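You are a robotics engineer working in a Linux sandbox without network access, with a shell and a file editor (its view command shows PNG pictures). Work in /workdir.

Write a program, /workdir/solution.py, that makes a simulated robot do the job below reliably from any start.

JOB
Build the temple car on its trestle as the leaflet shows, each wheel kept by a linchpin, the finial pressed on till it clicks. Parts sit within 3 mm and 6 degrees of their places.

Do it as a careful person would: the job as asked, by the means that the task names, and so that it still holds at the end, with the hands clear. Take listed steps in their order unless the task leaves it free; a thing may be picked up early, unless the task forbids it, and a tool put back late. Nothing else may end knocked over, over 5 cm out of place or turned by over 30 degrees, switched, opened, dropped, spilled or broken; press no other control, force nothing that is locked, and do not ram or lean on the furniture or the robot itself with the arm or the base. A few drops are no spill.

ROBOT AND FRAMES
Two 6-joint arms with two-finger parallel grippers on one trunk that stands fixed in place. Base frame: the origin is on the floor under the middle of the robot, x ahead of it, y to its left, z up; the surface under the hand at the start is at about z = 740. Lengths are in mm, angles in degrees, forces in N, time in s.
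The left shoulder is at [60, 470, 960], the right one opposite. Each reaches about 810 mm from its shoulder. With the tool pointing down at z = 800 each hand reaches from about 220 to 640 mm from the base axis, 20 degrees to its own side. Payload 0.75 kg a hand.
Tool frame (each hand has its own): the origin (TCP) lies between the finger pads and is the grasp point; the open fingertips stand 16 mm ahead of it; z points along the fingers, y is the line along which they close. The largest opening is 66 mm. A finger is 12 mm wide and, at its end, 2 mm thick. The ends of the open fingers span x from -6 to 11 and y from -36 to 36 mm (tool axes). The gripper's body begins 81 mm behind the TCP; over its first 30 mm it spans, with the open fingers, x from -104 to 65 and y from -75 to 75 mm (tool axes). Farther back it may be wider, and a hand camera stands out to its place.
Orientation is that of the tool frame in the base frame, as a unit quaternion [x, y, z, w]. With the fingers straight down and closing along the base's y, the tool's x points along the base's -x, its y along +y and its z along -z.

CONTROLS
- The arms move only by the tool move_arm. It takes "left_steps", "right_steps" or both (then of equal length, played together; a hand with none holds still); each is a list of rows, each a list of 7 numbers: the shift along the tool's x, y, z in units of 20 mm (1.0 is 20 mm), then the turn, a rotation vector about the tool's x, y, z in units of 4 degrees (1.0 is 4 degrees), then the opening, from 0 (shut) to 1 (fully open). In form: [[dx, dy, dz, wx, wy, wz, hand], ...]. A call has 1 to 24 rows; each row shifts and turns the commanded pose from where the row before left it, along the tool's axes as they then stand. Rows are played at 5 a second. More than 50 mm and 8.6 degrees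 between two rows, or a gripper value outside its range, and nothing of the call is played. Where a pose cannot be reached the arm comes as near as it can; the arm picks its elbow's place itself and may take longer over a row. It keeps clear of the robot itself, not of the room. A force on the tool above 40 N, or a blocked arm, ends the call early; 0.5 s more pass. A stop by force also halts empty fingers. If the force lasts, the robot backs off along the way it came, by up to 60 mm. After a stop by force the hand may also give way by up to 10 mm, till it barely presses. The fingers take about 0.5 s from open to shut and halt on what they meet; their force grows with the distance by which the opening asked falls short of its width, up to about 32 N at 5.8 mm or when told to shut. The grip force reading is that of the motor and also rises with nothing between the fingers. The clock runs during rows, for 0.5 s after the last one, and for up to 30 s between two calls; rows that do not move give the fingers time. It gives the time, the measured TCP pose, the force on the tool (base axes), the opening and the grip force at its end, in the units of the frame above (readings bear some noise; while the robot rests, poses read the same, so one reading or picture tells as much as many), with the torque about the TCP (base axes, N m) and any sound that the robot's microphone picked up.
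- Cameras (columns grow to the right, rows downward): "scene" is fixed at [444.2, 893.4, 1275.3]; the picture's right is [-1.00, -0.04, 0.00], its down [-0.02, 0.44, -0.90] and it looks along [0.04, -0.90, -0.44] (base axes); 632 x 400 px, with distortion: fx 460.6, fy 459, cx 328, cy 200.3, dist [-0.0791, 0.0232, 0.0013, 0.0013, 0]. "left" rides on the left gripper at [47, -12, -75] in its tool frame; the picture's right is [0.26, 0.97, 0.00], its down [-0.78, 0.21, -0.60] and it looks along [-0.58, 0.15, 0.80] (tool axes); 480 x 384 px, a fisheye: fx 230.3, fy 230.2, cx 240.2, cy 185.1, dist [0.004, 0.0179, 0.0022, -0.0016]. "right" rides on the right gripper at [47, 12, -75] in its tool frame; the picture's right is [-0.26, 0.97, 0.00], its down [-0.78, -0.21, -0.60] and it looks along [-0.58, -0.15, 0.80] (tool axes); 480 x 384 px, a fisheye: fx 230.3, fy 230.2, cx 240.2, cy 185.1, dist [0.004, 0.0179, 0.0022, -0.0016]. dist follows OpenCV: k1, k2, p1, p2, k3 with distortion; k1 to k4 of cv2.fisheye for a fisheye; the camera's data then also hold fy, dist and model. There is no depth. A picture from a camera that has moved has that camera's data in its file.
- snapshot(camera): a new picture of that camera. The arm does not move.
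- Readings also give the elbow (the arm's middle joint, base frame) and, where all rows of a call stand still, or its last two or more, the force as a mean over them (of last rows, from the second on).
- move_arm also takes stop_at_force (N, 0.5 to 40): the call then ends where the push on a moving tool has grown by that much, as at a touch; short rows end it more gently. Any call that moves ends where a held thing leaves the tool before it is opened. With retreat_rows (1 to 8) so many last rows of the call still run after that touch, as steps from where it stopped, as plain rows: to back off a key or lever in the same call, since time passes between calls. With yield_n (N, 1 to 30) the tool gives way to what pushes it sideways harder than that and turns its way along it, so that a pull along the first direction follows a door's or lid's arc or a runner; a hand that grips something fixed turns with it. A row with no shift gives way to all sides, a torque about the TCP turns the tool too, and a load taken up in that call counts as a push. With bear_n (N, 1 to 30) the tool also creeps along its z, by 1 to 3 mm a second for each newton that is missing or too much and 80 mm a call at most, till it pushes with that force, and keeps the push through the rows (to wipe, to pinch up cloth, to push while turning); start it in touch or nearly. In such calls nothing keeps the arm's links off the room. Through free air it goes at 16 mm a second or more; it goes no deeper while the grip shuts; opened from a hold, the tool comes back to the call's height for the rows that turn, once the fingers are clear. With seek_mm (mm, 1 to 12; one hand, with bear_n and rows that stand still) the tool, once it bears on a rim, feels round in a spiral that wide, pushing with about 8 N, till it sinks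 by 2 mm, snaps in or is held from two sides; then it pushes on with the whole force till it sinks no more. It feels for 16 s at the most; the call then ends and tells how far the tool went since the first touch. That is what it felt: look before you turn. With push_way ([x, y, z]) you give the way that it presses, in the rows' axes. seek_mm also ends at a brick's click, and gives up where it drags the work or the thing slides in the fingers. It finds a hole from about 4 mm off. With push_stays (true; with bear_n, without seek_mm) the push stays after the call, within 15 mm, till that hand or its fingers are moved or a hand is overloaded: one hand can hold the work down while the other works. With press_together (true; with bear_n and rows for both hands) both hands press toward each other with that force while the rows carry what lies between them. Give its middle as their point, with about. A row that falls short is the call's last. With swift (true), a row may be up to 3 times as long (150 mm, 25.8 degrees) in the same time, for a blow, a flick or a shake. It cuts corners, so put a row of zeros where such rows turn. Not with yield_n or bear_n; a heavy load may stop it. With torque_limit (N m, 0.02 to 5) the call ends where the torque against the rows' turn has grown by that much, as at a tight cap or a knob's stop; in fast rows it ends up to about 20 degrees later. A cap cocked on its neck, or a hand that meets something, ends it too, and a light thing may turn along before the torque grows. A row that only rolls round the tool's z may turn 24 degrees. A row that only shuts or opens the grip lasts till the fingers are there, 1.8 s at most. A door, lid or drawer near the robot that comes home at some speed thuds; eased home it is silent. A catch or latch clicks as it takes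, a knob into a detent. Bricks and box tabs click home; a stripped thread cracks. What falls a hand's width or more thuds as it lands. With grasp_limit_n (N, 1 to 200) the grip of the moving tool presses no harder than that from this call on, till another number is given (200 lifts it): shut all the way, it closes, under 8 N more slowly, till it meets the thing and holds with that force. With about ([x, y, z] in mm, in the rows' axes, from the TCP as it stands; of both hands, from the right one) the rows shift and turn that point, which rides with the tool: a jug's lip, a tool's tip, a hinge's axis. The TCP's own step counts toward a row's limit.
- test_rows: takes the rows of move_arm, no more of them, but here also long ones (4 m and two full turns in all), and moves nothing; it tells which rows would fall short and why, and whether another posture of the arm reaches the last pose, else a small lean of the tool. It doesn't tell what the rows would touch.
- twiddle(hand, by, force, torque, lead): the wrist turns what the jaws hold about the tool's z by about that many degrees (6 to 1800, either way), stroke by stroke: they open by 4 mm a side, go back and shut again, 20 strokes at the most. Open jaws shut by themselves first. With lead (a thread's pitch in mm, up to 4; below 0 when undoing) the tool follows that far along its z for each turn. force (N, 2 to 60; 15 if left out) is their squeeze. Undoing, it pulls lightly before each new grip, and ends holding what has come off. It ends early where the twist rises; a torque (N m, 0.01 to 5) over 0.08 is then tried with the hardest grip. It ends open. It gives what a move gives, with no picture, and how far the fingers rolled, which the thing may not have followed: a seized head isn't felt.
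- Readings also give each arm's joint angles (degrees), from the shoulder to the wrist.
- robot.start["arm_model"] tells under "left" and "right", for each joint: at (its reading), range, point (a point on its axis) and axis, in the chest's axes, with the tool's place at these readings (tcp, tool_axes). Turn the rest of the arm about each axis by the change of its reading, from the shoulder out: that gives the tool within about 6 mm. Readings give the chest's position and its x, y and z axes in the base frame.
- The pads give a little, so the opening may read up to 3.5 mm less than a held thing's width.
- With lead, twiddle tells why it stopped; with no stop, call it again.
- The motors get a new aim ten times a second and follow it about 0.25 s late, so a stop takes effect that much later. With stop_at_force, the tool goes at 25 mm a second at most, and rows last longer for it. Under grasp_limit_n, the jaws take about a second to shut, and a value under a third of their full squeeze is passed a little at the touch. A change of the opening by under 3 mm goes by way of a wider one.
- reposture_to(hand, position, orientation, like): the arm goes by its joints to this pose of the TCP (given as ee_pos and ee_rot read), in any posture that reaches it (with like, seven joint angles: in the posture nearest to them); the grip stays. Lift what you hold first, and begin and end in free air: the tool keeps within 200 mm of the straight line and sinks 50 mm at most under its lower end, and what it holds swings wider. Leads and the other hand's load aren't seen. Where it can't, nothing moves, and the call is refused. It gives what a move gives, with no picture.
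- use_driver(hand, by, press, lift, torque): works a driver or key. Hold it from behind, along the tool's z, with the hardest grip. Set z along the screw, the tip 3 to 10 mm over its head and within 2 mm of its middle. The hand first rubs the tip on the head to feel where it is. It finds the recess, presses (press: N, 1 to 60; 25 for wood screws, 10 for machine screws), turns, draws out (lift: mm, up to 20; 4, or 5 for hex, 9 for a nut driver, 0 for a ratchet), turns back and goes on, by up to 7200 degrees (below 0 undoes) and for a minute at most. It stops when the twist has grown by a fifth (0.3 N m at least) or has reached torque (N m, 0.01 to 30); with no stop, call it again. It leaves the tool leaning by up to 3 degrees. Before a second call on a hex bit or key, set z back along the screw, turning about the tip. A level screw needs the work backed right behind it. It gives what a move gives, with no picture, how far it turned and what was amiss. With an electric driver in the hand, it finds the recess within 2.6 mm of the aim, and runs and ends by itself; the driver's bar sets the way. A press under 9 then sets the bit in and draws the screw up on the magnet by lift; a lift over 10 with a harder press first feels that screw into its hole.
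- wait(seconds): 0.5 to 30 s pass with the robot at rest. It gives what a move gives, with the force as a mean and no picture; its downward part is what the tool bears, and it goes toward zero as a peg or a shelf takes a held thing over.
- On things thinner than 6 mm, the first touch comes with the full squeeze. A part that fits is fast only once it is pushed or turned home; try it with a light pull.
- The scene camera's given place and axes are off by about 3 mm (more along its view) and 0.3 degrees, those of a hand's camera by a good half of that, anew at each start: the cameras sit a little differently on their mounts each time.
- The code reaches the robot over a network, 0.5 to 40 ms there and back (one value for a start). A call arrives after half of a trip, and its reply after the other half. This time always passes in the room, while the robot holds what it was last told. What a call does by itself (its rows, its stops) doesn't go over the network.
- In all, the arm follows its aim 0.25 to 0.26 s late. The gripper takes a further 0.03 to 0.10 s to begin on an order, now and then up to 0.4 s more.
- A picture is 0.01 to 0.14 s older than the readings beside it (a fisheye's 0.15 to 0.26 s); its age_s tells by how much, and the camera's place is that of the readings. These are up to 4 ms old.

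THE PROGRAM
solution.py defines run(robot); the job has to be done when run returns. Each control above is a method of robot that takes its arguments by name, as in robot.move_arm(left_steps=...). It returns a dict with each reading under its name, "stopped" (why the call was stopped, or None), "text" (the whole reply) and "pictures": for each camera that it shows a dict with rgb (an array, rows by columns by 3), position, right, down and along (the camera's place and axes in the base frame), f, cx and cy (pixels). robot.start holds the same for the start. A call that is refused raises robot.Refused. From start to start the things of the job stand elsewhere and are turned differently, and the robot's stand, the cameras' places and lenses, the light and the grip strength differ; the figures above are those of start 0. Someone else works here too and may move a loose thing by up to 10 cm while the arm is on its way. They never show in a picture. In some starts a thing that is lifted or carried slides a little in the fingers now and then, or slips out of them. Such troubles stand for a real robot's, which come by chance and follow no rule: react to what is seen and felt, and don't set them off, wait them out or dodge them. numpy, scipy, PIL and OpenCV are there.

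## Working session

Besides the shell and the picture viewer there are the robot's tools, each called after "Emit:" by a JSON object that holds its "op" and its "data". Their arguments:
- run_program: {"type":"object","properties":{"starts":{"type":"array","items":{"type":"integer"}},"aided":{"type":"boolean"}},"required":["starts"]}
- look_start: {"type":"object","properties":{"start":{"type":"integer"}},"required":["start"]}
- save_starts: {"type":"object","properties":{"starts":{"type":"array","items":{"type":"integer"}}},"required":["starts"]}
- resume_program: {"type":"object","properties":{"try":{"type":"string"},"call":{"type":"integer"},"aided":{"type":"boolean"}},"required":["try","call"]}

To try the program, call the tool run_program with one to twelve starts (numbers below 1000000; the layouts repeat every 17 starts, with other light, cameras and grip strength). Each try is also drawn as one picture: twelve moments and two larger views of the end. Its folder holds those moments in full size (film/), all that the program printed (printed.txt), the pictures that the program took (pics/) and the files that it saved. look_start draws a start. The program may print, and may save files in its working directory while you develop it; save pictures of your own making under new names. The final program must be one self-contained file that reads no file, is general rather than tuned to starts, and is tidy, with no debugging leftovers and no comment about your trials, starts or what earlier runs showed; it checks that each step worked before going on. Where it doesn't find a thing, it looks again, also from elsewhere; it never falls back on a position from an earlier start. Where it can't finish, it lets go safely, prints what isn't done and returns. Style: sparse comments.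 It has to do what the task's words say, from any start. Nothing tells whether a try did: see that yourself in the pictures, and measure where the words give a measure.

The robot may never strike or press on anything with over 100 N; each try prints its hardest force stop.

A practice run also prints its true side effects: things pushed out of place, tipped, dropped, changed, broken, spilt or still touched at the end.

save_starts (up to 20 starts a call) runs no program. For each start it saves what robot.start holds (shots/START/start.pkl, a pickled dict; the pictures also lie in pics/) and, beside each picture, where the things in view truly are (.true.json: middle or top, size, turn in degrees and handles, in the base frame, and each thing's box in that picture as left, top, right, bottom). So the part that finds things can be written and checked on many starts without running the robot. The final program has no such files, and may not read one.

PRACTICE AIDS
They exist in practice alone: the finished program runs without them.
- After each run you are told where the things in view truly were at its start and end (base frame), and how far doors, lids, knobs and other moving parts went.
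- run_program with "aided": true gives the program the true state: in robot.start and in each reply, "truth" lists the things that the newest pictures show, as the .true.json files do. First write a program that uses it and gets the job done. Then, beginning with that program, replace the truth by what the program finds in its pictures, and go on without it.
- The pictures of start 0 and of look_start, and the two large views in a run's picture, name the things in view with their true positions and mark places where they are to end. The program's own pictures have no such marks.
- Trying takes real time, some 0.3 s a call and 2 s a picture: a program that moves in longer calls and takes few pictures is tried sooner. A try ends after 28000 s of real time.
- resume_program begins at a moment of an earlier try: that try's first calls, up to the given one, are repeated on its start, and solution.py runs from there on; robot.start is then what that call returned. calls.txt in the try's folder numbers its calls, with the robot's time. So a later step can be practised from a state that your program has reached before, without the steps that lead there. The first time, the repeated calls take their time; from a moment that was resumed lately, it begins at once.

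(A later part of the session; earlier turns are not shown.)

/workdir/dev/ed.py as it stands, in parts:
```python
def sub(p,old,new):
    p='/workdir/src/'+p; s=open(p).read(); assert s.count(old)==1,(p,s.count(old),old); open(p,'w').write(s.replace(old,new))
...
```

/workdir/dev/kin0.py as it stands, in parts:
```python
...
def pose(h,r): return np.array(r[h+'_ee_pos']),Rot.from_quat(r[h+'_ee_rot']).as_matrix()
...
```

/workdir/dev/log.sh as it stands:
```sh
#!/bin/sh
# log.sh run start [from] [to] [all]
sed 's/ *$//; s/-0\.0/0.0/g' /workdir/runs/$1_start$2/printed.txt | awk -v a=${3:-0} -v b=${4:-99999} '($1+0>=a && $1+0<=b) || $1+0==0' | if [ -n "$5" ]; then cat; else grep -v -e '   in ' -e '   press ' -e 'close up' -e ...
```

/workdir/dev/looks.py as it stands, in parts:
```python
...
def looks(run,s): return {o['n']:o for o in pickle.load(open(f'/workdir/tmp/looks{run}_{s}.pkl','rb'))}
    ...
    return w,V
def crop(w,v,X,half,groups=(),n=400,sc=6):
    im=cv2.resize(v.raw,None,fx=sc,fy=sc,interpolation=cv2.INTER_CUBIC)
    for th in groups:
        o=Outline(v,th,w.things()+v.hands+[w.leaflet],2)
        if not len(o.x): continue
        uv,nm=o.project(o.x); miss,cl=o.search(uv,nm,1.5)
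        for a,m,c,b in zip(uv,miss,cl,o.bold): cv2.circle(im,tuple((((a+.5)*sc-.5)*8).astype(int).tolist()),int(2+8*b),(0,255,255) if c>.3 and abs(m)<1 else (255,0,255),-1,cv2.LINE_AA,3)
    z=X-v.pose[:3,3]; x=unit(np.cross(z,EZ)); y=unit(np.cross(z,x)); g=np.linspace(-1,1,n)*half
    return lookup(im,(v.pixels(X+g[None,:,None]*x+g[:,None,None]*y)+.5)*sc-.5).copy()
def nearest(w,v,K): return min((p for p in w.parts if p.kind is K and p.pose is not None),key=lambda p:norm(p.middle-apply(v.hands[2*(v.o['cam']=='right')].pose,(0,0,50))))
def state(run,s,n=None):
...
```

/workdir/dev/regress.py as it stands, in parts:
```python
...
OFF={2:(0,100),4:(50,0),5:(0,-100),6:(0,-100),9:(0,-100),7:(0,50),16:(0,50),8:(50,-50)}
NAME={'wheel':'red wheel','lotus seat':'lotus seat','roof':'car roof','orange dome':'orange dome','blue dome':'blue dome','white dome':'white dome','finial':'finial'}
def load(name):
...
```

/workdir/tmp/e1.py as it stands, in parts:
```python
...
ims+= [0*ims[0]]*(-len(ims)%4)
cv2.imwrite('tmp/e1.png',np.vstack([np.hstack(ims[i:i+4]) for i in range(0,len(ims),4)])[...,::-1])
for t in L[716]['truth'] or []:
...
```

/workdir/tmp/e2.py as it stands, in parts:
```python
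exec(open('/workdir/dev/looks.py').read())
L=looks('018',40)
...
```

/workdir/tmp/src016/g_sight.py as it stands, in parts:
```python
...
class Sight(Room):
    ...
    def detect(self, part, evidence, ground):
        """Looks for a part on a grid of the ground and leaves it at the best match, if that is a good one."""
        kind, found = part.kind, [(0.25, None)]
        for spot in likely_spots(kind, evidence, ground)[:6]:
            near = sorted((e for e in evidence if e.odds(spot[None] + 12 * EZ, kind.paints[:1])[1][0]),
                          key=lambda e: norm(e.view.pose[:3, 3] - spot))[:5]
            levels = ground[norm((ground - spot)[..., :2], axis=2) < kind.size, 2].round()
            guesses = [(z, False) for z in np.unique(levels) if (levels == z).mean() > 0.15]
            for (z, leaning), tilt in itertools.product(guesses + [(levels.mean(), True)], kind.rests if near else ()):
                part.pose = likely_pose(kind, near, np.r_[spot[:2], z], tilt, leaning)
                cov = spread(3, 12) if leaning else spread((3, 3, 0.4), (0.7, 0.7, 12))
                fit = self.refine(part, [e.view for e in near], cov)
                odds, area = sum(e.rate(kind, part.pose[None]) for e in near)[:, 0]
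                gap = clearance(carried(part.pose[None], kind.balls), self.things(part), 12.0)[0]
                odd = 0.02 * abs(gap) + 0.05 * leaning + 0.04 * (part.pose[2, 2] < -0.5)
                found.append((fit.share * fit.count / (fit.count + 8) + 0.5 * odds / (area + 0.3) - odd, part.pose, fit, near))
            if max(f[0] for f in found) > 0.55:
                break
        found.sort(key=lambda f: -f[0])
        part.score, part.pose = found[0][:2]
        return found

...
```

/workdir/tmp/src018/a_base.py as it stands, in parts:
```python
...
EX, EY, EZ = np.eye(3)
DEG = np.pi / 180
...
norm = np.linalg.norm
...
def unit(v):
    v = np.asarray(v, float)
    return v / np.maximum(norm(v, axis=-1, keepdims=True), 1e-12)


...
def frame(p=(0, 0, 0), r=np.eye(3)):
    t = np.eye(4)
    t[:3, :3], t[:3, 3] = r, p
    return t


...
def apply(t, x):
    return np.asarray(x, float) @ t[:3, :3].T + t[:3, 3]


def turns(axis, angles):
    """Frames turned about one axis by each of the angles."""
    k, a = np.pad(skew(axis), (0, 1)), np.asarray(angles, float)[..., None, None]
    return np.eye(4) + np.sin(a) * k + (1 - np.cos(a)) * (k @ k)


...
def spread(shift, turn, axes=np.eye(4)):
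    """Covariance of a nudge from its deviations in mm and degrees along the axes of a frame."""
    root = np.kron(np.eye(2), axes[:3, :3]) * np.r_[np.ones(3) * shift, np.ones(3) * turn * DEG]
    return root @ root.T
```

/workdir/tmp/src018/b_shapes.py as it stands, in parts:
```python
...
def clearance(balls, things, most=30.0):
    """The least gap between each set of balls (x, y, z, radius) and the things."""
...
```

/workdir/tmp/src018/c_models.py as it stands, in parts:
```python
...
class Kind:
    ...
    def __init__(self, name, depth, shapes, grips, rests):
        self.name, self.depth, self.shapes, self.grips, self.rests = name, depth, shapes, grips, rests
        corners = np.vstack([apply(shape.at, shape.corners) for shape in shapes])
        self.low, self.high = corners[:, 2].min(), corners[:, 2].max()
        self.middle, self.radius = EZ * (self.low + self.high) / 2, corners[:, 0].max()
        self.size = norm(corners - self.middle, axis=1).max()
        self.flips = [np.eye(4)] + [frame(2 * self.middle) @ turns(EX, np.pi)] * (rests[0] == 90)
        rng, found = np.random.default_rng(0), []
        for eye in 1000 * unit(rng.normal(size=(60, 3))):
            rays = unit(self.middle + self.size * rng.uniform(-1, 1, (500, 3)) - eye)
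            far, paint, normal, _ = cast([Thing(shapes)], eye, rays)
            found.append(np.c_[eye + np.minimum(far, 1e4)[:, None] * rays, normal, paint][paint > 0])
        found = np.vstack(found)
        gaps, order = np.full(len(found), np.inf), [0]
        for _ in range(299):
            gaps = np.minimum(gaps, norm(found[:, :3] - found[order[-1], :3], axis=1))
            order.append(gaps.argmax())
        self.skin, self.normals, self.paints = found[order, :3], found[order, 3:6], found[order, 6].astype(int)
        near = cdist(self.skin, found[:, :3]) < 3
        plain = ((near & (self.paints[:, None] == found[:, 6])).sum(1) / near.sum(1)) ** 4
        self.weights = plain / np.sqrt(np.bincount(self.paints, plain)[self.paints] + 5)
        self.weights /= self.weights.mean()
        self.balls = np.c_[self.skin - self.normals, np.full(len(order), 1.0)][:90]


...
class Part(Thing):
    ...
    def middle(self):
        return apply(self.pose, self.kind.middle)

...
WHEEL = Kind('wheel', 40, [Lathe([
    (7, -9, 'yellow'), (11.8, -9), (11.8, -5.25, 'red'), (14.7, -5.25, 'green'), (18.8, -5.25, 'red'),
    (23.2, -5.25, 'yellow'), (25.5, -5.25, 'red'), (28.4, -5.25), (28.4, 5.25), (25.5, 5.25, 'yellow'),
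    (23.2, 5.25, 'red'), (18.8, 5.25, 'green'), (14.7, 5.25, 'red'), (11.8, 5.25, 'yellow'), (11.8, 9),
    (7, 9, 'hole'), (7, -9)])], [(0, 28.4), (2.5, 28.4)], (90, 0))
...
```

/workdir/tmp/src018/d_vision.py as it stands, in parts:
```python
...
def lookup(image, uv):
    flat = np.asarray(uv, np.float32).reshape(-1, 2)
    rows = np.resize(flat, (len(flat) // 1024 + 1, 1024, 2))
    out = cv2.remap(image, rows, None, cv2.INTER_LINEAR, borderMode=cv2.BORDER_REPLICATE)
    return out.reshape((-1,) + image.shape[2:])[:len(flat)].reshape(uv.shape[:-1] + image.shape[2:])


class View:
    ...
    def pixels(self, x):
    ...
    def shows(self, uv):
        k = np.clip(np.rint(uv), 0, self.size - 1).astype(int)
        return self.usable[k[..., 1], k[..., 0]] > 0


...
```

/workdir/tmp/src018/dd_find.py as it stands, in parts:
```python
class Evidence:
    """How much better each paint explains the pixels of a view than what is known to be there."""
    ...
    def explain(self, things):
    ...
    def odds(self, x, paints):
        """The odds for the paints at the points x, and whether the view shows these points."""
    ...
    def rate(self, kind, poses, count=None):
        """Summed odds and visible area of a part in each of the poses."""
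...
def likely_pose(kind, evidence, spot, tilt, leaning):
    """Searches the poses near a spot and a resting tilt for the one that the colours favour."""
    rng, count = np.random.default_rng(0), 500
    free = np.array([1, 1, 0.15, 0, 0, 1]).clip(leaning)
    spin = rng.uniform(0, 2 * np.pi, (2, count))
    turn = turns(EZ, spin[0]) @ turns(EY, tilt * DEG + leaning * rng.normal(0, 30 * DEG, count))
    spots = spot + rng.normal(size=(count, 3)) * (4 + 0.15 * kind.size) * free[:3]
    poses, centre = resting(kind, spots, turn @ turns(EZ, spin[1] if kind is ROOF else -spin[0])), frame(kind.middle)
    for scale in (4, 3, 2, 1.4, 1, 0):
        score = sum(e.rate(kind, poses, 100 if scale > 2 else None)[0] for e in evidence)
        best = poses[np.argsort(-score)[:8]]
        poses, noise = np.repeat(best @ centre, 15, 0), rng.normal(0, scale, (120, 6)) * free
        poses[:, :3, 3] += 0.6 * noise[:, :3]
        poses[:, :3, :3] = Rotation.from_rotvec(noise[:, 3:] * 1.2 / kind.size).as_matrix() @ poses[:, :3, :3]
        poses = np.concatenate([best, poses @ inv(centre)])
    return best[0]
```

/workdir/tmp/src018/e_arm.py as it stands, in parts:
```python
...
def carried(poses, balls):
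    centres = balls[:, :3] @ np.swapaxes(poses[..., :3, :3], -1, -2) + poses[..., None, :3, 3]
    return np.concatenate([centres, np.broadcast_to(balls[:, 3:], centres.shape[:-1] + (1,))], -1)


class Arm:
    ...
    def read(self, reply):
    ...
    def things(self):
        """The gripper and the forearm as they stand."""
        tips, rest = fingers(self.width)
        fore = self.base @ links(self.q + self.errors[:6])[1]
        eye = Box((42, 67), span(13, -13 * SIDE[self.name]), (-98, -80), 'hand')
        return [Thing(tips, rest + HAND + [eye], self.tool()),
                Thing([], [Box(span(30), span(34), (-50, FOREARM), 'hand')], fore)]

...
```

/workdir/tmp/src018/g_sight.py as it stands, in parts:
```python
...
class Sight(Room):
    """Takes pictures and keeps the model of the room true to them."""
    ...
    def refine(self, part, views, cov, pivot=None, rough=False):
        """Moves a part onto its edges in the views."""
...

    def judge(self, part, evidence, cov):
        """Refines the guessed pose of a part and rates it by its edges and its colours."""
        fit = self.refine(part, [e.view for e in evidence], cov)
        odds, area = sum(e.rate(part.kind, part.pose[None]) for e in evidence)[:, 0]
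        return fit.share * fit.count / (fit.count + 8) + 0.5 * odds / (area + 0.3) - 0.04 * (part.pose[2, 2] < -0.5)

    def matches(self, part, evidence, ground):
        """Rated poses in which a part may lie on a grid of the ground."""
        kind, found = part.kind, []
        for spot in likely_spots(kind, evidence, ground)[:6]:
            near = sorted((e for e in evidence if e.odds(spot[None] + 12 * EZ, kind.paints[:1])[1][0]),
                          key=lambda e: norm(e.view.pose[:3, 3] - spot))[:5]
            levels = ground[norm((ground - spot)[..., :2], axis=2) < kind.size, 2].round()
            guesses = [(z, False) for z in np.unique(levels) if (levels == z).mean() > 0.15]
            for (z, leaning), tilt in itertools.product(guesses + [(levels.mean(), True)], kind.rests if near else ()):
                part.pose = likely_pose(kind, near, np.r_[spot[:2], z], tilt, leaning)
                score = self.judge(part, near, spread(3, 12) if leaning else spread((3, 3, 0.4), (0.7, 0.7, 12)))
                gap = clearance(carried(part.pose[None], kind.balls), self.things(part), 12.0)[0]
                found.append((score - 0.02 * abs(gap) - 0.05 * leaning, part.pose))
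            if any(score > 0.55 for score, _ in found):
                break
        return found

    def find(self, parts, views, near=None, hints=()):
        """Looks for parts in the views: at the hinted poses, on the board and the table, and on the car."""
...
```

```bash
cd /workdir && cat dev/ed.py; cat > dev/reg.sh <<'E'
#!/bin/sh
cd /workdir; export OMP_NUM_THREADS=1 OPENBLAS_NUM_THREADS=1; (python dev/regress.py 0 > tmp/r0.txt 2>&1 &  python dev/regress.py 1 > tmp/r1.txt 2>&1; wait); sort -k2,2V tmp/r0.txt tmp/r1.txt | tee tmp/reg_$1.txt | grep -v 's $'
E
chmod +x dev/reg.sh; sed -i 's/free = np.array(\[1, 1, 0.15, 0, 0, 1\])/free = np.array([1, 1, 0, 0, 0, 1])/' src/dd_find.py && dev/reg.sh b
```

```text
def sub(p,old,new):
    p='/workdir/src/'+p; s=open(p).read(); assert s.count(old)==1,(p,s.count(old),old); open(p,'w').write(s.replace(old,new))
def between(p,a,b,new):
    p='/workdir/src/'+p; s=open(p).read(); i=s.index(a); j=s.index(b,i+1) if b else len(s); open(p,'w').write(s[:i]+new+s[j:])
016_0 L0 23s wheel MISSING
017_34 L0 25s wheel 0.40 e0.5 t0/0
013_18 L1 19s lotus  0.36 e22.2 t86/86
017_35 L1 19s wheel 0.41 e12.5 t4/0
018_52 L1 15s wheel MISSING
013_19 L2 13s white  ? 0.56 [  -4. -444.  -12.] t46
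017_37 L3 17s wheel 0.47 e9.4 t0/0
013_21 L4 26s wheel 0.44 e0.6 t1/0
016_4 L4 27s wheel 0.41 e0.5 t0/0 | finial ? 0.54 [ -10. -363.   18.] t0
018_38 L4 28s wheel 0.32 e3.6 t6/0 | white  ? 0.60 [  67. -422.   11.] t0
013_22 L5 25s wheel MISSING
018_40 L6 18s wheel MISSING
013_24 L7 25s blue d 0.35 e12.9 t0/50 | white dome MISSING
018_58 L7 28s wheel 0.45 e0.2 t0/0 | white  ? 0.57 [-150. -316.   11.] t0
013_25 L8 35s wheel MISSING | wheel MISSING
017_42 L8 18s blue d 1.02 e1.7 t7/0
018_59 L8 27s wheel 0.54 e3.2 t4/0 | wheel 0.27 e164.8 t42/0
013_28 L11 33s orange 0.75 e1.0 t28/36 | lotus seat MISSING | wheel 0.53 e34.0 t90/0 | wheel 0.38 e0.2 t0/0 | white  ? 0.51 [-125.  -77.   11.] t0
018_45 L11 20s orange 0.80 e0.9 t30/36
013_29 L12 21s blue d 0.41 e19.8 t43/46 | white  ? 0.76 [-215. -294.   -7.] t54
018_46 L12 22s blue d 0.41 e17.2 t41/46 | white  ? 1.07 [-214. -291.    1.] t49
013_30 L13 18s white  ? 0.69 [ 166. -161.   -7.] t180
018_47 L13 22s white  ? 0.46 [163. 427.  -7.] t0
018_49 L15 24s wheel 0.39 e0.4 t0/0
```

```bash
cd /workdir && python - <<'E'
exec(open('dev/ed.py').read())
sub('g_sight.py','''    def judge(self, part, evidence, cov):
        """Refines the guessed pose of a part and rates it by its edges and its colours."""
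        fit = self.refine(part, [e.view for e in evidence], cov)
''','''    def judge(self, part, evidence, cov, rough=False):
        """Refines the guessed pose of a part and rates it by its edges and its colours."""
        fit = self.refine(part, [e.view for e in evidence], cov, rough=rough)
''')
sub('g_sight.py','''                score = self.judge(part, near, spread(3, 12) if leaning else spread((3, 3, 0.4), (0.7, 0.7, 12)))
                gap = clearance(carried(part.pose[None], kind.balls), self.things(part), 12.0)[0]
                found.append((score - 0.02 * abs(gap) - 0.05 * leaning, part.pose))
''','''                cov = spread(3, 12) if leaning else spread((3, 3, 0.4), (0.7, 0.7, 12))
                for rough in False, True:
                    score = self.judge(part, near, cov, rough)
                    gap = clearance(carried(part.pose[None], kind.balls), self.things(part), 12.0)[0]
                    found.append((score - 0.03 * abs(gap) - 0.05 * leaning, part.pose))
                    if score < 0.1:
                        break
''')
E
dev/reg.sh c
```

```text
016_0 L0 30s wheel MISSING
017_34 L0 29s wheel 0.40 e0.5 t0/0
013_18 L1 25s lotus  0.35 e22.2 t86/86
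017_35 L1 24s wheel 0.41 e11.3 t2/0
018_52 L1 21s wheel MISSING
013_19 L2 20s white  ? 0.51 [ -12. -419.   11.] t0
013_21 L4 35s wheel 0.43 e0.7 t2/0
016_4 L4 35s wheel 0.40 e0.5 t0/0 | finial ? 0.56 [ -10. -363.   18.] t0
018_38 L4 37s wheel 0.45 e0.4 t0/0 | wheel 0.32 e3.8 t6/0
013_22 L5 32s wheel MISSING
018_40 L6 21s wheel MISSING
013_24 L7 34s blue d 0.27 e12.9 t0/50 | white dome MISSING
018_58 L7 36s wheel 0.44 e0.2 t0/0 | white  ? 0.57 [-150. -316.   11.] t0
013_25 L8 46s wheel MISSING | wheel MISSING
017_42 L8 21s blue d 1.00 e1.7 t7/0 | wheel 0.67 e4.2 t5/0
018_59 L8 31s wheel MISSING
013_28 L11 46s orange 0.74 e1.0 t28/36 | lotus seat MISSING | wheel 0.49 e34.0 t90/0 | wheel 0.49 e34.0 t90/0 | white  ? 0.51 [-125.  -77.   11.] t0
013_29 L12 29s blue d 0.34 e19.4 t43/46 | white  ? 0.80 [-215. -293.   -4.] t53
018_46 L12 27s blue d 0.39 e16.2 t43/46 | white  ? 1.07 [-214. -291.    1.] t49
013_30 L13 27s white  ? 0.69 [ 166. -161.   -7.] t180
018_47 L13 27s white  ? 0.46 [163. 427.  -7.] t0
018_49 L15 31s wheel 0.38 e0.4 t0/0
```

```bash
cd /workdir && cat > tmp/e3.py <<'E'
__name__='x'
exec(open('/workdir/dev/regress.py').read())
src=open('/workdir/dev/looks.py').read(); exec(src[src.index('def crop'):src.index('def nearest')])
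rows=[]
for name in sys.argv[1:]:
    w,V,T=load(name); note=lambda *a:None; L=int(name.split('_')[1])%17; O=np.r_[np.add((514,48),OFF.get(L,(0,0))),758]
    W=[p for p in w.parts if p.kind is WHEEL]; TT=[t for t in T if 'wheel' in t['name']]
    ev=[Evidence(v).explain(w.things()+[w.leaflet]) for v in V]; S=[]
    for p,t in zip(W,TT):
        p.pose=frame(t['centre']-O)@turns(EZ,t['yaw']*DEG)@turns(EY,np.pi/2); spot=p.middle*(1,1,0)
        near = sorted((e for e in ev if e.odds(spot[None] + 12 * EZ, WHEEL.paints[:1])[1][0]),key=lambda e: norm(e.view.pose[:3, 3] - spot))[:5]
        s=w.judge(p,near,spread(1,1)); o=sum(e.rate(WHEEL,p.pose[None]) for e in near)[:,0]; S.append((s,p,near)); print(name,p.middle.round(),round(s,2),(o[0]/(o[1]+.3)).round(2),len(near),end=' | ')
    print(); s,p,near=min(S,key=lambda a:a[0]); ims=[crop(w,e.view,p.middle,45,[[p]],250) for e in near]; rows.append(np.hstack(ims+[0*ims[0]]*(5-len(ims))))
cv2.imwrite('tmp/e1.png',np.vstack(rows)[...,::-1])
E
python tmp/e3.py 016_0 018_52 018_40 018_59 013_28
```

```text
016_0 [-135.   66.   28.] 0.64 0.23 5 | 016_0 [-125.  215.   28.] 0.56 0.17 5 | 016_0 [-172.  -39.   28.] 0.74 0.21 4 | 016_0 [-220. -200.   11.] 0.4 -0.18 5 | 
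018_52 [-122.   78.   28.] 0.61 0.17 5 | 018_52 [-110.  246.   28.] 0.63 0.24 5 | 018_52 [ -78. -156.   28.] 0.6 0.2 4 | 018_52 [-183. -179.   28.] 0.5 0.02 5 | 
018_40 [-166.   42.   29.] 0.67 0.2 5 | 018_40 [-193.  202.   28.] 0.6 -0.06 5 | 018_40 [ -85. -151.   28.] 0.61 0.17 4 | 018_40 [-125. -215.   28.] 0.53 0.18 5 | 
018_59 [-187.  140.   28.] 0.63 0.01 5 | 018_59 [-160.  319.   28.] 0.58 0.16 2 | 018_59 [-129.  -63.   28.] 0.61 0.15 5 | 018_59 [-198. -217.   28.] 0.64 -0.07 5 | 
013_28 [-146.   66.   29.] 0.53 0.17 5 | 013_28 [-196.  180.   28.] 0.52 -0.07 5 | 013_28 [-125. -150.   28.] 0.36 0.12 5 | 013_28 [ -95. -183.   28.] 0.42 0.16 5 | 
```

View /workdir/tmp/e1.png

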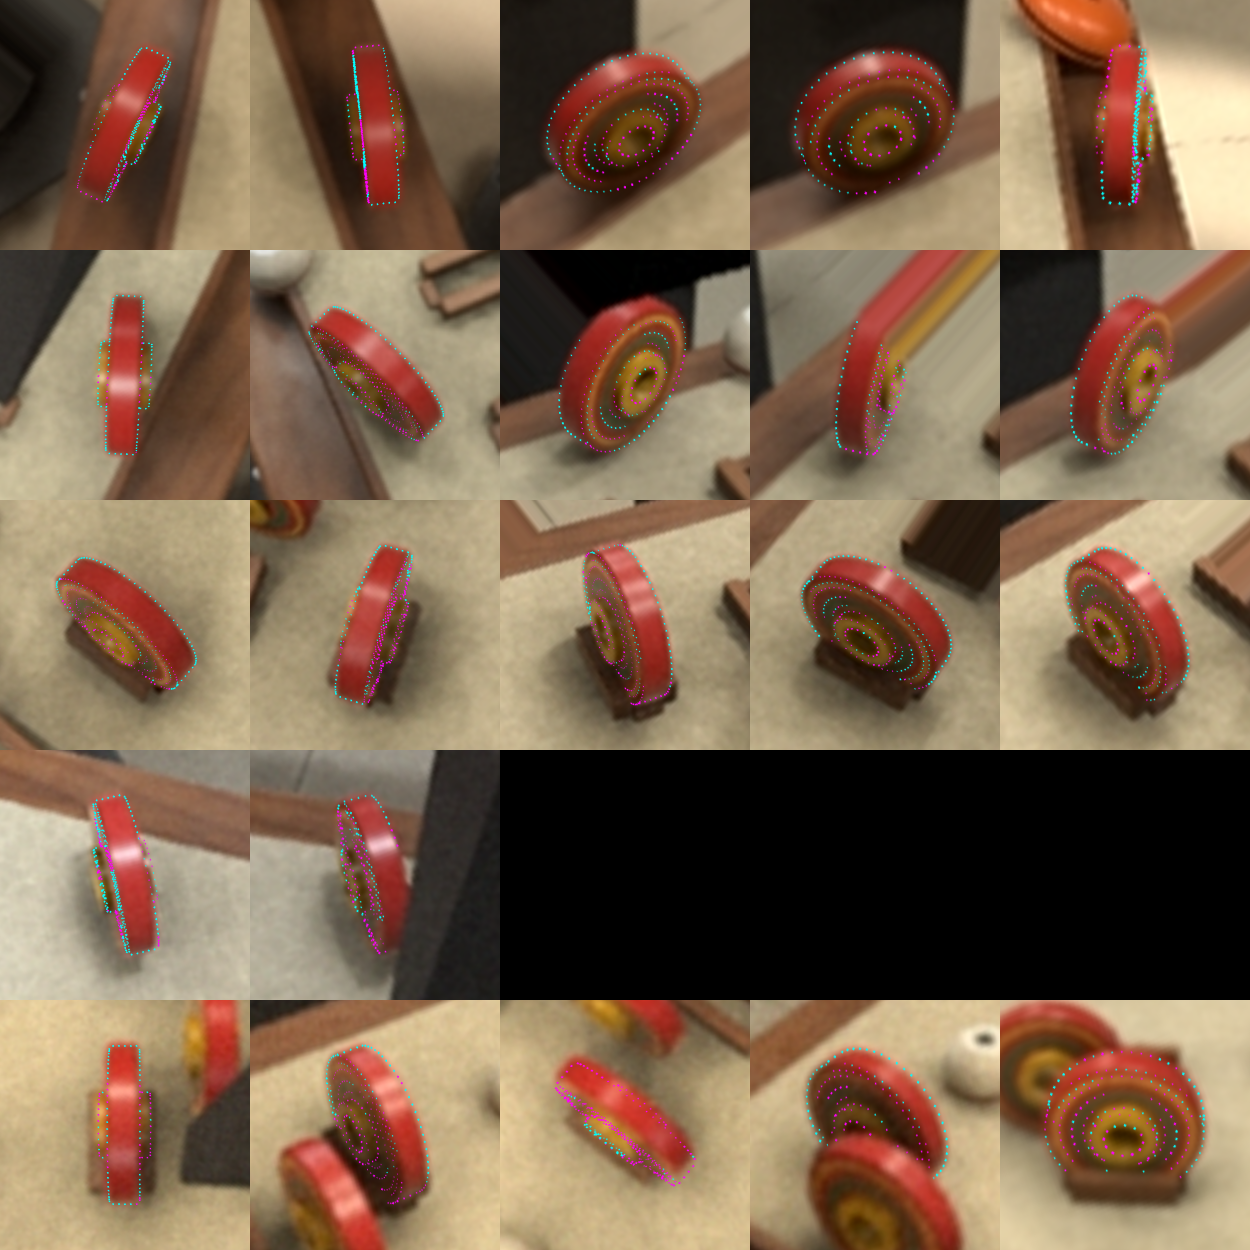

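```bash
cd /workdir && python - <<'E'
exec(open('dev/env.py').read())
K=WHEEL; r=norm(K.skin[:,:2],axis=1); face=np.abs(K.normals[:,2])>.9
for n,m in dict(tread=~face&(r>20),hubside=~face&(r<20),hub=face&(r<12),rings=face&(r>12)&(r<25.5),rim=face&(r>25.5)).items(): print(n,m.sum(),K.weights[m].sum().round(1))
E
python - <<'E'
exec(open('/workdir/dev/ed.py').read())
sub('c_models.py',"found[:, :3]) < 3\n","found[:, :3]) < max(3, self.radius / 6)\n")
E
python tmp/e3.py 016_0 018_52 018_40 018_59 013_28
```

```text
tread 70 90.4
hubside 38 76.1
hub 28 46.7
rings 131 61.0
rim 33 25.9
016_0 [-135.   66.   28.] 0.69 0.33 5 | 016_0 [-125.  215.   28.] 0.6 0.27 5 | 016_0 [-172.  -39.   28.] 0.78 0.29 4 | 016_0 [-220. -200.   11.] 0.44 -0.11 5 | 
018_52 [-122.   78.   28.] 0.66 0.27 5 | 018_52 [-110.  246.   28.] 0.68 0.33 5 | 018_52 [ -78. -156.   28.] 0.65 0.3 4 | 018_52 [-183. -179.   28.] 0.53 0.1 5 | 
018_40 [-166.   42.   29.] 0.72 0.3 5 | 018_40 [-193.  202.   28.] 0.63 0.01 5 | 018_40 [ -85. -151.   28.] 0.64 0.25 4 | 018_40 [-125. -215.   28.] 0.59 0.29 5 | 
018_59 [-187.  140.   28.] 0.69 0.13 5 | 018_59 [-160.  319.   28.] 0.61 0.21 2 | 018_59 [-129.  -63.   28.] 0.66 0.25 5 | 018_59 [-198. -217.   28.] 0.7 0.04 5 | 
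013_28 [-146.   66.   29.] 0.58 0.27 5 | 013_28 [-196.  180.   28.] 0.56 0.01 5 | 013_28 [-125. -150.   28.] 0.41 0.21 5 | 013_28 [ -95. -183.   28.] 0.46 0.26 5 | 
```

```bash
cd /workdir && cat > tmp/e4.py <<'E'
__name__='x'
exec(open('/workdir/dev/regress.py').read())
K=WHEEL; r=norm(K.skin[:,:2],axis=1); face=np.abs(K.normals[:,2])>.9
G=dict(tread=~face&(r>20),hubside=~face&(r<20)&(r>9),bore=~face&(r<9),hub=face&(r<12),rings=face&(r>12)&(r<25.5),rim=face&(r>25.5))
for name in sys.argv[1:]:
    w,V,T=load(name); note=lambda *a:None; L=int(name.split('_')[1])%17; O=np.r_[np.add((514,48),OFF.get(L,(0,0))),758]
    W=[p for p in w.parts if p.kind is WHEEL]; TT=[t for t in T if 'wheel' in t['name']]
    ev=[Evidence(v).explain(w.things()+[w.leaflet]) for v in V]; S=[]
    for p,t in list(zip(W,TT))[1::2]:
        p.pose=frame(t['centre']-O)@turns(EZ,t['yaw']*DEG)@turns(EY,np.pi/2); spot=p.middle*(1,1,0)
        near = sorted((e for e in ev if e.odds(spot[None] + 12 * EZ, WHEEL.paints[:1])[1][0]),key=lambda e: norm(e.view.pose[:3, 3] - spot))[:5]
        w.judge(p,near,spread(1,1)); out={g:np.zeros(4) for g in G}
        for e in near:
            x=apply(p.pose,K.skin); to=e.view.pose[:3,3]-x; a=np.maximum((K.normals@p.pose[:3,:3].T*unit(to)).sum(1),0)*K.weights
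            o,sh=e.odds(x,K.paints); half=(e.view.pixels(x)-.5)/2; kn=lookup(e.known,half); c=np.array([lookup(e.cost[q],h[None])[0] for q,h in zip(K.paints,half)])
            for g,m in G.items(): out[g]+=((a*sh)[m]*np.array([1+0*o,o,kn,c])[:,m]).sum(1)
        print(name,p.middle.round(),' '.join(f'{g}:{v[0]:.0f}({v[1]/v[0]:.1f} k{v[2]/v[0]:.1f} c{v[3]/v[0]:.1f})' for g,v in out.items()))
E
python tmp/e4.py 016_0 018_52 018_40 018_59 013_28
```

```text
016_0 [-125.  215.   28.] tread:145(0.9 k3.8 c0.9) hubside:27(0.2 k3.8 c2.9) bore:87(-0.5 k3.9 c5.0) hub:28(0.8 k3.6 c1.1) rings:26(-0.6 k3.3 c4.9) rim:17(-0.2 k3.0 c3.8)
016_0 [-220. -200.   11.] tread:154(0.3 k2.5 c1.4) hubside:24(-0.4 k2.0 c3.6) bore:85(-0.6 k2.9 c5.0) hub:28(-0.3 k1.4 c2.2) rings:28(-0.8 k1.6 c5.0) rim:22(-0.8 k1.1 c4.0)
018_52 [-110.  246.   28.] tread:156(0.9 k3.9 c1.0) hubside:26(0.3 k3.8 c2.7) bore:87(-0.5 k4.0 c5.0) hub:35(0.9 k3.9 c1.4) rings:30(-0.5 k3.8 c4.9) rim:24(-0.2 k3.3 c3.7)
018_52 [-183. -179.   28.] tread:147(0.5 k2.9 c1.3) hubside:28(0.1 k3.1 c2.9) bore:86(-0.6 k3.5 c5.0) hub:24(0.5 k2.8 c1.1) rings:22(-0.7 k2.4 c4.9) rim:16(-0.5 k2.4 c3.8)
018_40 [-193.  202.   28.] tread:121(0.4 k2.4 c1.0) hubside:19(-0.0 k2.5 c2.7) bore:74(-0.6 k3.2 c4.8) hub:39(0.5 k2.8 c1.0) rings:39(-0.7 k2.4 c5.0) rim:31(-0.7 k1.9 c4.3)
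018_40 [-125. -215.   28.] tread:159(0.9 k3.8 c1.0) hubside:27(0.0 k3.7 c3.4) bore:87(-0.6 k3.6 c5.0) hub:38(0.7 k3.6 c1.6) rings:24(-0.7 k3.2 c4.9) rim:16(-0.2 k3.1 c3.6)
018_59 [-160.  319.   28.] tread:52(0.7 k3.5 c1.2) hubside:9(0.1 k3.0 c2.7) bore:33(-0.5 k3.9 c5.0) hub:5(0.8 k3.6 c1.2) rings:3(-0.4 k3.2 c4.3) rim:2(-0.1 k2.7 c2.9)
018_59 [-198. -217.   28.] tread:130(0.4 k2.5 c1.0) hubside:21(-0.1 k2.4 c3.1) bore:70(-0.6 k3.3 c5.0) hub:40(0.4 k2.8 c1.5) rings:27(-0.8 k2.1 c5.0) rim:20(-0.7 k1.3 c3.8)
013_28 [-196.  180.   28.] tread:124(0.5 k3.0 c1.1) hubside:23(-0.1 k2.6 c2.8) bore:78(-0.7 k2.7 c4.9) hub:33(0.2 k1.8 c1.0) rings:32(-0.8 k1.7 c5.0) rim:23(-0.9 k1.3 c4.5)
013_28 [ -95. -183.   28.] tread:136(0.8 k3.9 c1.2) hubside:23(0.2 k3.9 c2.9) bore:82(-0.5 k4.0 c5.0) hub:46(0.6 k3.9 c2.3) rings:32(-0.5 k3.9 c4.9) rim:24(-0.2 k3.5 c3.9)
```

```bash
cd /workdir && python - <<'E'
exec(open('/workdir/dev/ed.py').read())
sub('c_models.py',"""        self.weights = plain /""","""        plain *= (self.normals * self.skin)[:, :2].sum(1) > -1
        self.weights = plain /""")
E
dev/reg.sh d
```

```text
016_0 L0 24s wheel 0.44 e0.7 t0/0
013_18 L1 29s lotus  0.35 e22.2 t86/86
013_19 L2 24s white  ? 0.51 [ -12. -419.   11.] t0
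016_4 L4 19s finial ? 0.56 [ -10. -363.   18.] t0
018_38 L4 19s wheel 0.51 e4.6 t3/0
013_22 L5 29s wheel 0.28 e0.4 t0/0
013_24 L7 34s blue d 0.36 e22.1 t168/50 | white dome MISSING
018_58 L7 18s white  ? 0.57 [-150. -316.   11.] t0
013_25 L8 27s wheel 0.44 e0.8 t0/0
013_28 L11 33s orange 0.78 e1.1 t29/36 | lotus seat MISSING | white  ? 0.51 [-125.  -77.   11.] t0
018_45 L11 17s orange 0.82 e0.9 t29/36
013_29 L12 25s blue d 0.27 e29.7 t44/46 | white  ? 0.80 [-215. -293.   -4.] t53
018_46 L12 22s blue dome MISSING | white  ? 1.07 [-214. -291.    1.] t49
013_30 L13 20s white  ? 0.69 [ 166. -161.   -7.] t180
018_47 L13 17s white  ? 0.46 [163. 427.  -7.] t0
```

```bash
cd /workdir && cat > tmp/e5.py <<'E'
__name__='x'
exec(open('/workdir/dev/regress.py').read())
src=open('/workdir/dev/looks.py').read(); exec(src[src.index('def crop'):src.index('def nearest')])
rows=[]
for a in sys.argv[1:]:
    name,k,*xyz=a.split(','); K=globals()[k]
    w,V,T=load(name); note=lambda *a:None; L=int(name.split('_')[1])%17; O=np.r_[np.add((514,48),OFF.get(L,(0,0))),758]
    P=[p for p in w.parts if p.pose is None]; p=[p for p in P if p.kind is K][0]; w.find(P[:P.index(p)+1],V)
    c=np.array(xyz,float) if xyz else [t for t in T if NAME[K.name] in t['name']][0]['centre']-O; print(name,c,p.pose is not None and p.middle)
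    near=sorted((v for v in V if v.shows(v.pixels(c))),key=lambda v:norm(v.pose[:3,3]-c))[:5]
    ims=[crop(w,v,c,50,[[p]]*(p.pose is not None),200) for v in near]; rows.append(np.hstack(ims+[0*ims[0]]*(5-len(ims))))
cv2.imwrite('tmp/e1.png',np.vstack(rows)[...,::-1])
E
python tmp/e5.py 013_24,BLUE 018_46,BLUE 013_18,SEAT 013_28,SEAT 013_19,WHITE,-8,-435,0 018_47,WHITE,163,427,-7
```

```text
013_24 [-209. -217.    3.] [-204.91 -221.9   -18.2 ]
018_46 [ -62. -439.    2.] False
013_18 [145. 204.  -1.] [136.79 212.82  17.68]
013_28 [144. 163.  -1.] False
013_19 [  -8. -435.    0.] [ -11.84 -419.08   10.97]
018_47 [163. 427.  -7.] [163.27 426.73  -6.9 ]
```

View /workdir/tmp/e1.png

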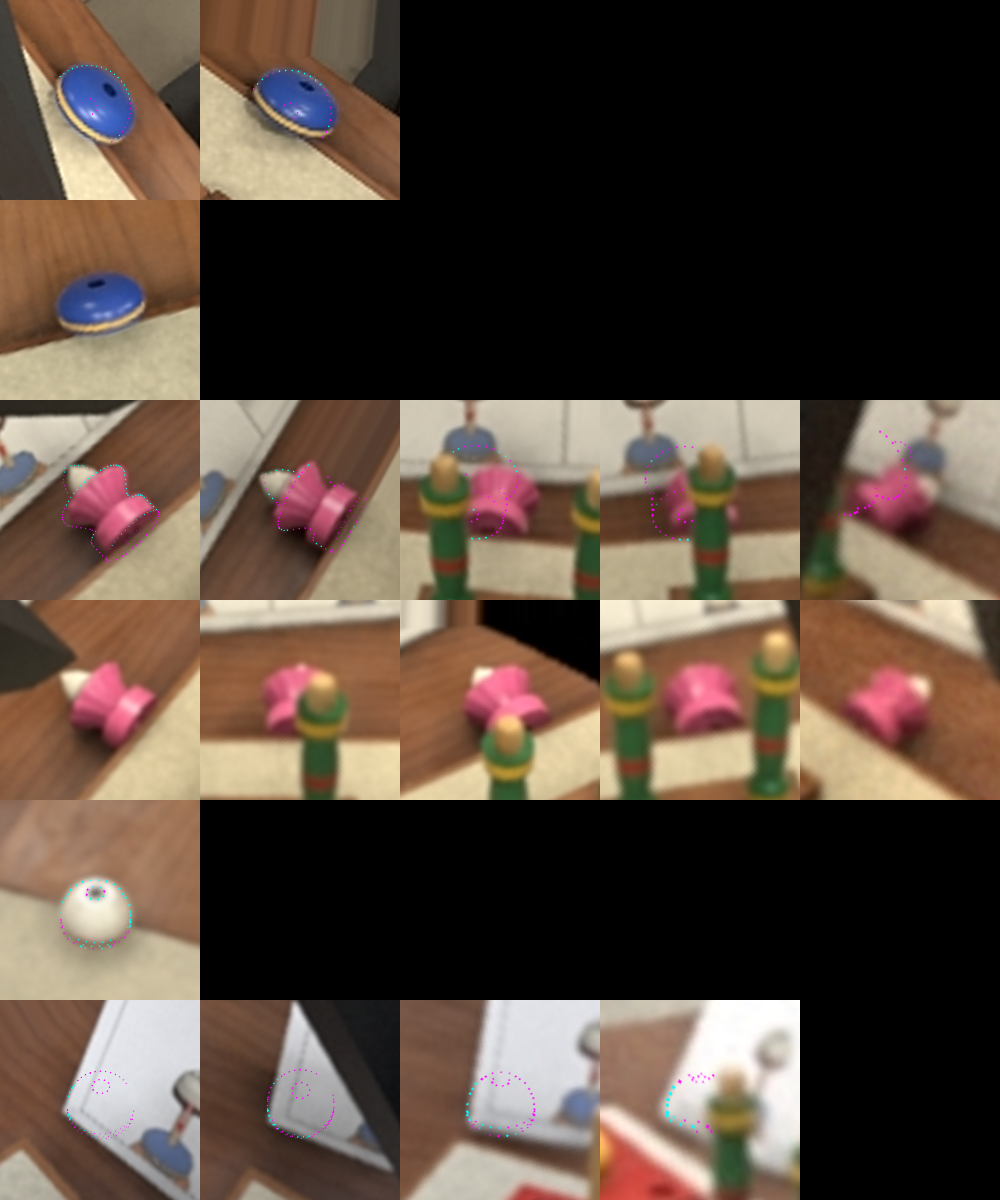

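```bash
cd /workdir && dev/log.sh 018 47 0 2000 all | grep -i -e 'white' | head -30; cat > tmp/e6.py <<'E'
__name__='x'
exec(open('/workdir/dev/regress.py').read())
for a in sys.argv[1:]:
    name,k=a.split(','); K=globals()[k]
    w,V,T=load(name); note=lambda *a:None
    P=[p for p in w.parts if p.pose is None]; p=[p for p in P if p.kind is K][0]; w.find(P[:P.index(p)],V)
    def judge(part,ev,cov,rough=False):
        g=part.middle,part.pose[:3,2].copy(); s=Sight.judge(w,part,ev,cov,rough); o=sum(e.rate(K,part.pose[None]) for e in ev)[:,0]
        if s>0.1: print(g[0].round(),g[1].round(1),'->',part.middle.round(),part.pose[:3,2].round(1),round(s,2),o.round(2),len(ev),clearance(carried(part.pose[None], part.kind.balls), w.things(part), 12.0)[0].round(1))
        return s
    w.judge=judge; print(a); w.find([p],V)
E
python tmp/e6.py 013_28,SEAT 013_18,SEAT | head -50
```

```text
26 found white dome 0.45 ([163.4 426.9 -7.1] [0.0 0.0 1.0])
34 found white dome 0.26 ([164.4 428.0 -6.5] [0.0 0.0 1.0])
the white dome is not where it was seen
795 found white dome 0.31 ([163.2 428.0 -5.5] [0.0 0.0 1.0])
949 == white dome [0.0 0.0 189.3] left 2.81 2.81 tilt 36.00 [163.2 428.0 -5.5] 1142.30
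952 before grasp white dome [2.0 -0.9 0.2 0.0 0.0 0.0] 0.04 5.11
the fingers missed the white dome
971 found white dome 0.25 False
995 found white dome 0.25 False
1015 found white dome 0.68 ([166.7 -160.1 -7.6] [0.0 0.0 -1.0])
1015 == white dome [0.0 0.0 189.3] right 6.44 21.44 tilt -136.00 [166.7 -160.1 -7.6] 1264.70
1018 before grasp white dome [-0.7 -1.3 0.5 0.3 -0.7 -0.1] 0.74 96.75
1090 placed white dome [-0.4 0.2 0.6 0.4 -0.1 0.0] 0.77
013_28,SEAT
[133. 162.   6.] [0. 0. 1.] -> [136. 163.   6.] [-0. -0.  1.] 0.19 [0.02 2.21] 4 -1.0
[136. 163.   6.] [-0. -0.  1.] -> [136. 164.   6.] [-0. -0.  1.] 0.2 [0.02 2.22] 4 -1.1
[120. 163.  -0.] [-1.   0.1  0.1] -> [125. 163.  -0.] [-1.  -0.1  0.1] 0.31 [0.38 2.08] 4 -6.6
[125. 163.  -0.] [-1.  -0.1  0.1] -> [125. 163.  -0.] [-1.  -0.1  0.1] 0.31 [0.37 2.06] 4 -6.2
[123. 162.  -6.] [-1.  -0.1 -0.2] -> [127. 162.  -2.] [-1.  -0.  -0.3] 0.41 [0.41 1.75] 4 -8.8
[127. 162.  -2.] [-1.  -0.  -0.3] -> [127. 162.  -2.] [-1.  -0.1 -0.3] 0.39 [0.39 1.81] 4 -9.3
[133. 157. -12.] [-0.6 -0.5 -0.6] -> [132. 156. -12.] [-0.7 -0.4 -0.6] 0.38 [0.7  1.18] 4 -11.1
[132. 156. -12.] [-0.7 -0.4 -0.6] -> [131. 158.  -9.] [-0.8 -0.3 -0.5] 0.44 [0.61 1.32] 4 -8.3
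[133. 162.   6.] [0. 0. 1.] -> [136. 163.   6.] [-0. -0.  1.] 0.19 [0.02 2.21] 4 -1.0
[136. 163.   6.] [-0. -0.  1.] -> [136. 164.   6.] [-0. -0.  1.] 0.2 [0.02 2.22] 4 -1.1
[120. 163.  -0.] [-1.   0.1  0.1] -> [125. 163.  -0.] [-1.  -0.1  0.1] 0.31 [0.38 2.08] 4 -6.6
[125. 163.  -0.] [-1.  -0.1  0.1] -> [125. 163.  -0.] [-1.  -0.1  0.1] 0.31 [0.37 2.06] 4 -6.2
[123. 162.  -6.] [-1.  -0.1 -0.2] -> [127. 162.  -2.] [-1.  -0.  -0.3] 0.41 [0.41 1.75] 4 -8.8
[127. 162.  -2.] [-1.  -0.  -0.3] -> [127. 162.  -2.] [-1.  -0.1 -0.3] 0.39 [0.39 1.81] 4 -9.3
[133. 157. -12.] [-0.6 -0.5 -0.6] -> [132. 156. -12.] [-0.7 -0.4 -0.6] 0.38 [0.7  1.18] 4 -11.1
[132. 156. -12.] [-0.7 -0.4 -0.6] -> [131. 158.  -9.] [-0.8 -0.3 -0.5] 0.44 [0.61 1.32] 4 -8.3
013_18,SEAT
[135. 202.   6.] [0. 0. 1.] -> [136. 205.   6.] [-0.  0.  1.] 0.23 [0.55 2.73] 5 -1.0
[136. 205.   6.] [-0.  0.  1.] -> [136. 205.   6.] [-0.  0.  1.] 0.22 [0.52 2.78] 5 -1.0
[120. 206.  -0.] [-1.   0.2  0.1] -> [120. 206.  -0.] [-1.   0.1  0.1] 0.28 [0.73 2.55] 5 -6.4
[120. 206.  -0.] [-1.   0.1  0.1] -> [120. 206.  -0.] [-1.   0.1  0.1] 0.28 [0.73 2.55] 5 -6.4
[129. 209.  24.] [0. 0. 1.] -> [132. 211.  24.] [-0.  0.  1.] 0.12 [0.28 2.67] 5 0.0
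[132. 211.  24.] [-0.  0.  1.] -> [136. 211.  24.] [-0. -0.  1.] 0.12 [0.09 2.7 ] 5 0.7
[139. 213.  18.] [ 1.  -0.1  0.1] -> [137. 213.  18.] [ 1.  -0.   0.1] 0.37 [0.53 2.44] 5 1.1
[137. 213.  18.] [ 1.  -0.   0.1] -> [137. 213.  18.] [ 1.  -0.   0.1] 0.38 [0.52 2.43] 5 0.9
[134. 211.  10.] [-0.3  0.7  0.7] -> [134. 209.  11.] [-0.4  0.6  0.7] 0.33 [0.87 2.68] 5 1.0
[134. 209.  11.] [-0.4  0.6  0.7] -> [133. 208.  12.] [-0.4  0.6  0.7] 0.33 [0.79 2.7 ] 5 2.4
[130. 201.  -8.] [-0.8 -0.1 -0.6] -> [131. 202.  -7.] [-0.9 -0.  -0.4] 0.42 [0.78 1.82] 5 -7.5
[131. 202.  -7.] [-0.9 -0.  -0.4] -> [129. 203.  -4.] [-1.  -0.  -0.3] 0.41 [0.66 2.19] 5 -8.0
[-195. -114.  -15.] [-0.9  0.   0.5] -> [-194. -114.  -18.] [-0.9  0.1  0.4] 0.44 [0.15 0.52] 2 -21.9
[-194. -114.  -18.] [-0.9  0.1  0.4] -> [-194. -114.  -18.] [-0.9  0.1  0.4] 0.42 [0.13 0.47] 2 -22.0
[135. 202.   6.] [0. 0. 1.] -> [136. 205.   6.] [-0.  0.  1.] 0.23 [0.55 2.73] 5 -1.0
[136. 205.   6.] [-0.  0.  1.] -> [136. 205.   6.] [-0.  0.  1.] 0.22 [0.52 2.78] 5 -1.0
[120. 206.  -0.] [-1.   0.2  0.1] -> [120. 206.  -0.] [-1.   0.1  0.1] 0.28 [0.73 2.55] 5 -6.4
[120. 206.  -0.] [-1.   0.1  0.1] -> [120. 206.  -0.] [-1.   0.1  0.1] 0.28 [0.73 2.55] 5 -6.4
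[129. 209.  24.] [0. 0. 1.] -> [132. 211.  24.] [-0.  0.  1.] 0.12 [0.28 2.67] 5 0.0
[132. 211.  24.] [-0.  0.  1.] -> [136. 211.  24.] [-0. -0.  1.] 0.12 [0.09 2.7 ] 5 0.7
[139. 213.  18.] [ 1.  -0.1  0.1] -> [137. 213.  18.] [ 1.  -0.   0.1] 0.37 [0.53 2.44] 5 1.1
[137. 213.  18.] [ 1.  -0.   0.1] -> [137. 213.  18.] [ 1.  -0.   0.1] 0.38 [0.52 2.43] 5 0.9
[134. 211.  10.] [-0.3  0.7  0.7] -> [134. 209.  11.] [-0.4  0.6  0.7] 0.33 [0.87 2.68] 5 1.0
[134. 209.  11.] [-0.4  0.6  0.7] -> [133. 208.  12.] [-0.4  0.6  0.7] 0.33 [0.79 2.7 ] 5 2.4
[130. 201.  -8.] [-0.8 -0.1 -0.6] -> [131. 202.  -7.] [-0.9 -0.  -0.4] 0.42 [0.78 1.82] 5 -7.5
[131. 202.  -7.] [-0.9 -0.  -0.4] -> [129. 203.  -4.] [-1.  -0.  -0.3] 0.41 [0.66 2.19] 5 -8.0
[-195. -114.  -15.] [-0.9  0.   0.5] -> [-194. -114.  -18.] [-0.9  0.1  0.4] 0.44 [0.15 0.52] 2 -21.9
[-194. -114.  -18.] [-0.9  0.1  0.4] -> [-194. -114.  -18.] [-0.9  0.1  0.4] 0.42 [0.13 0.47] 2 -22.0
```

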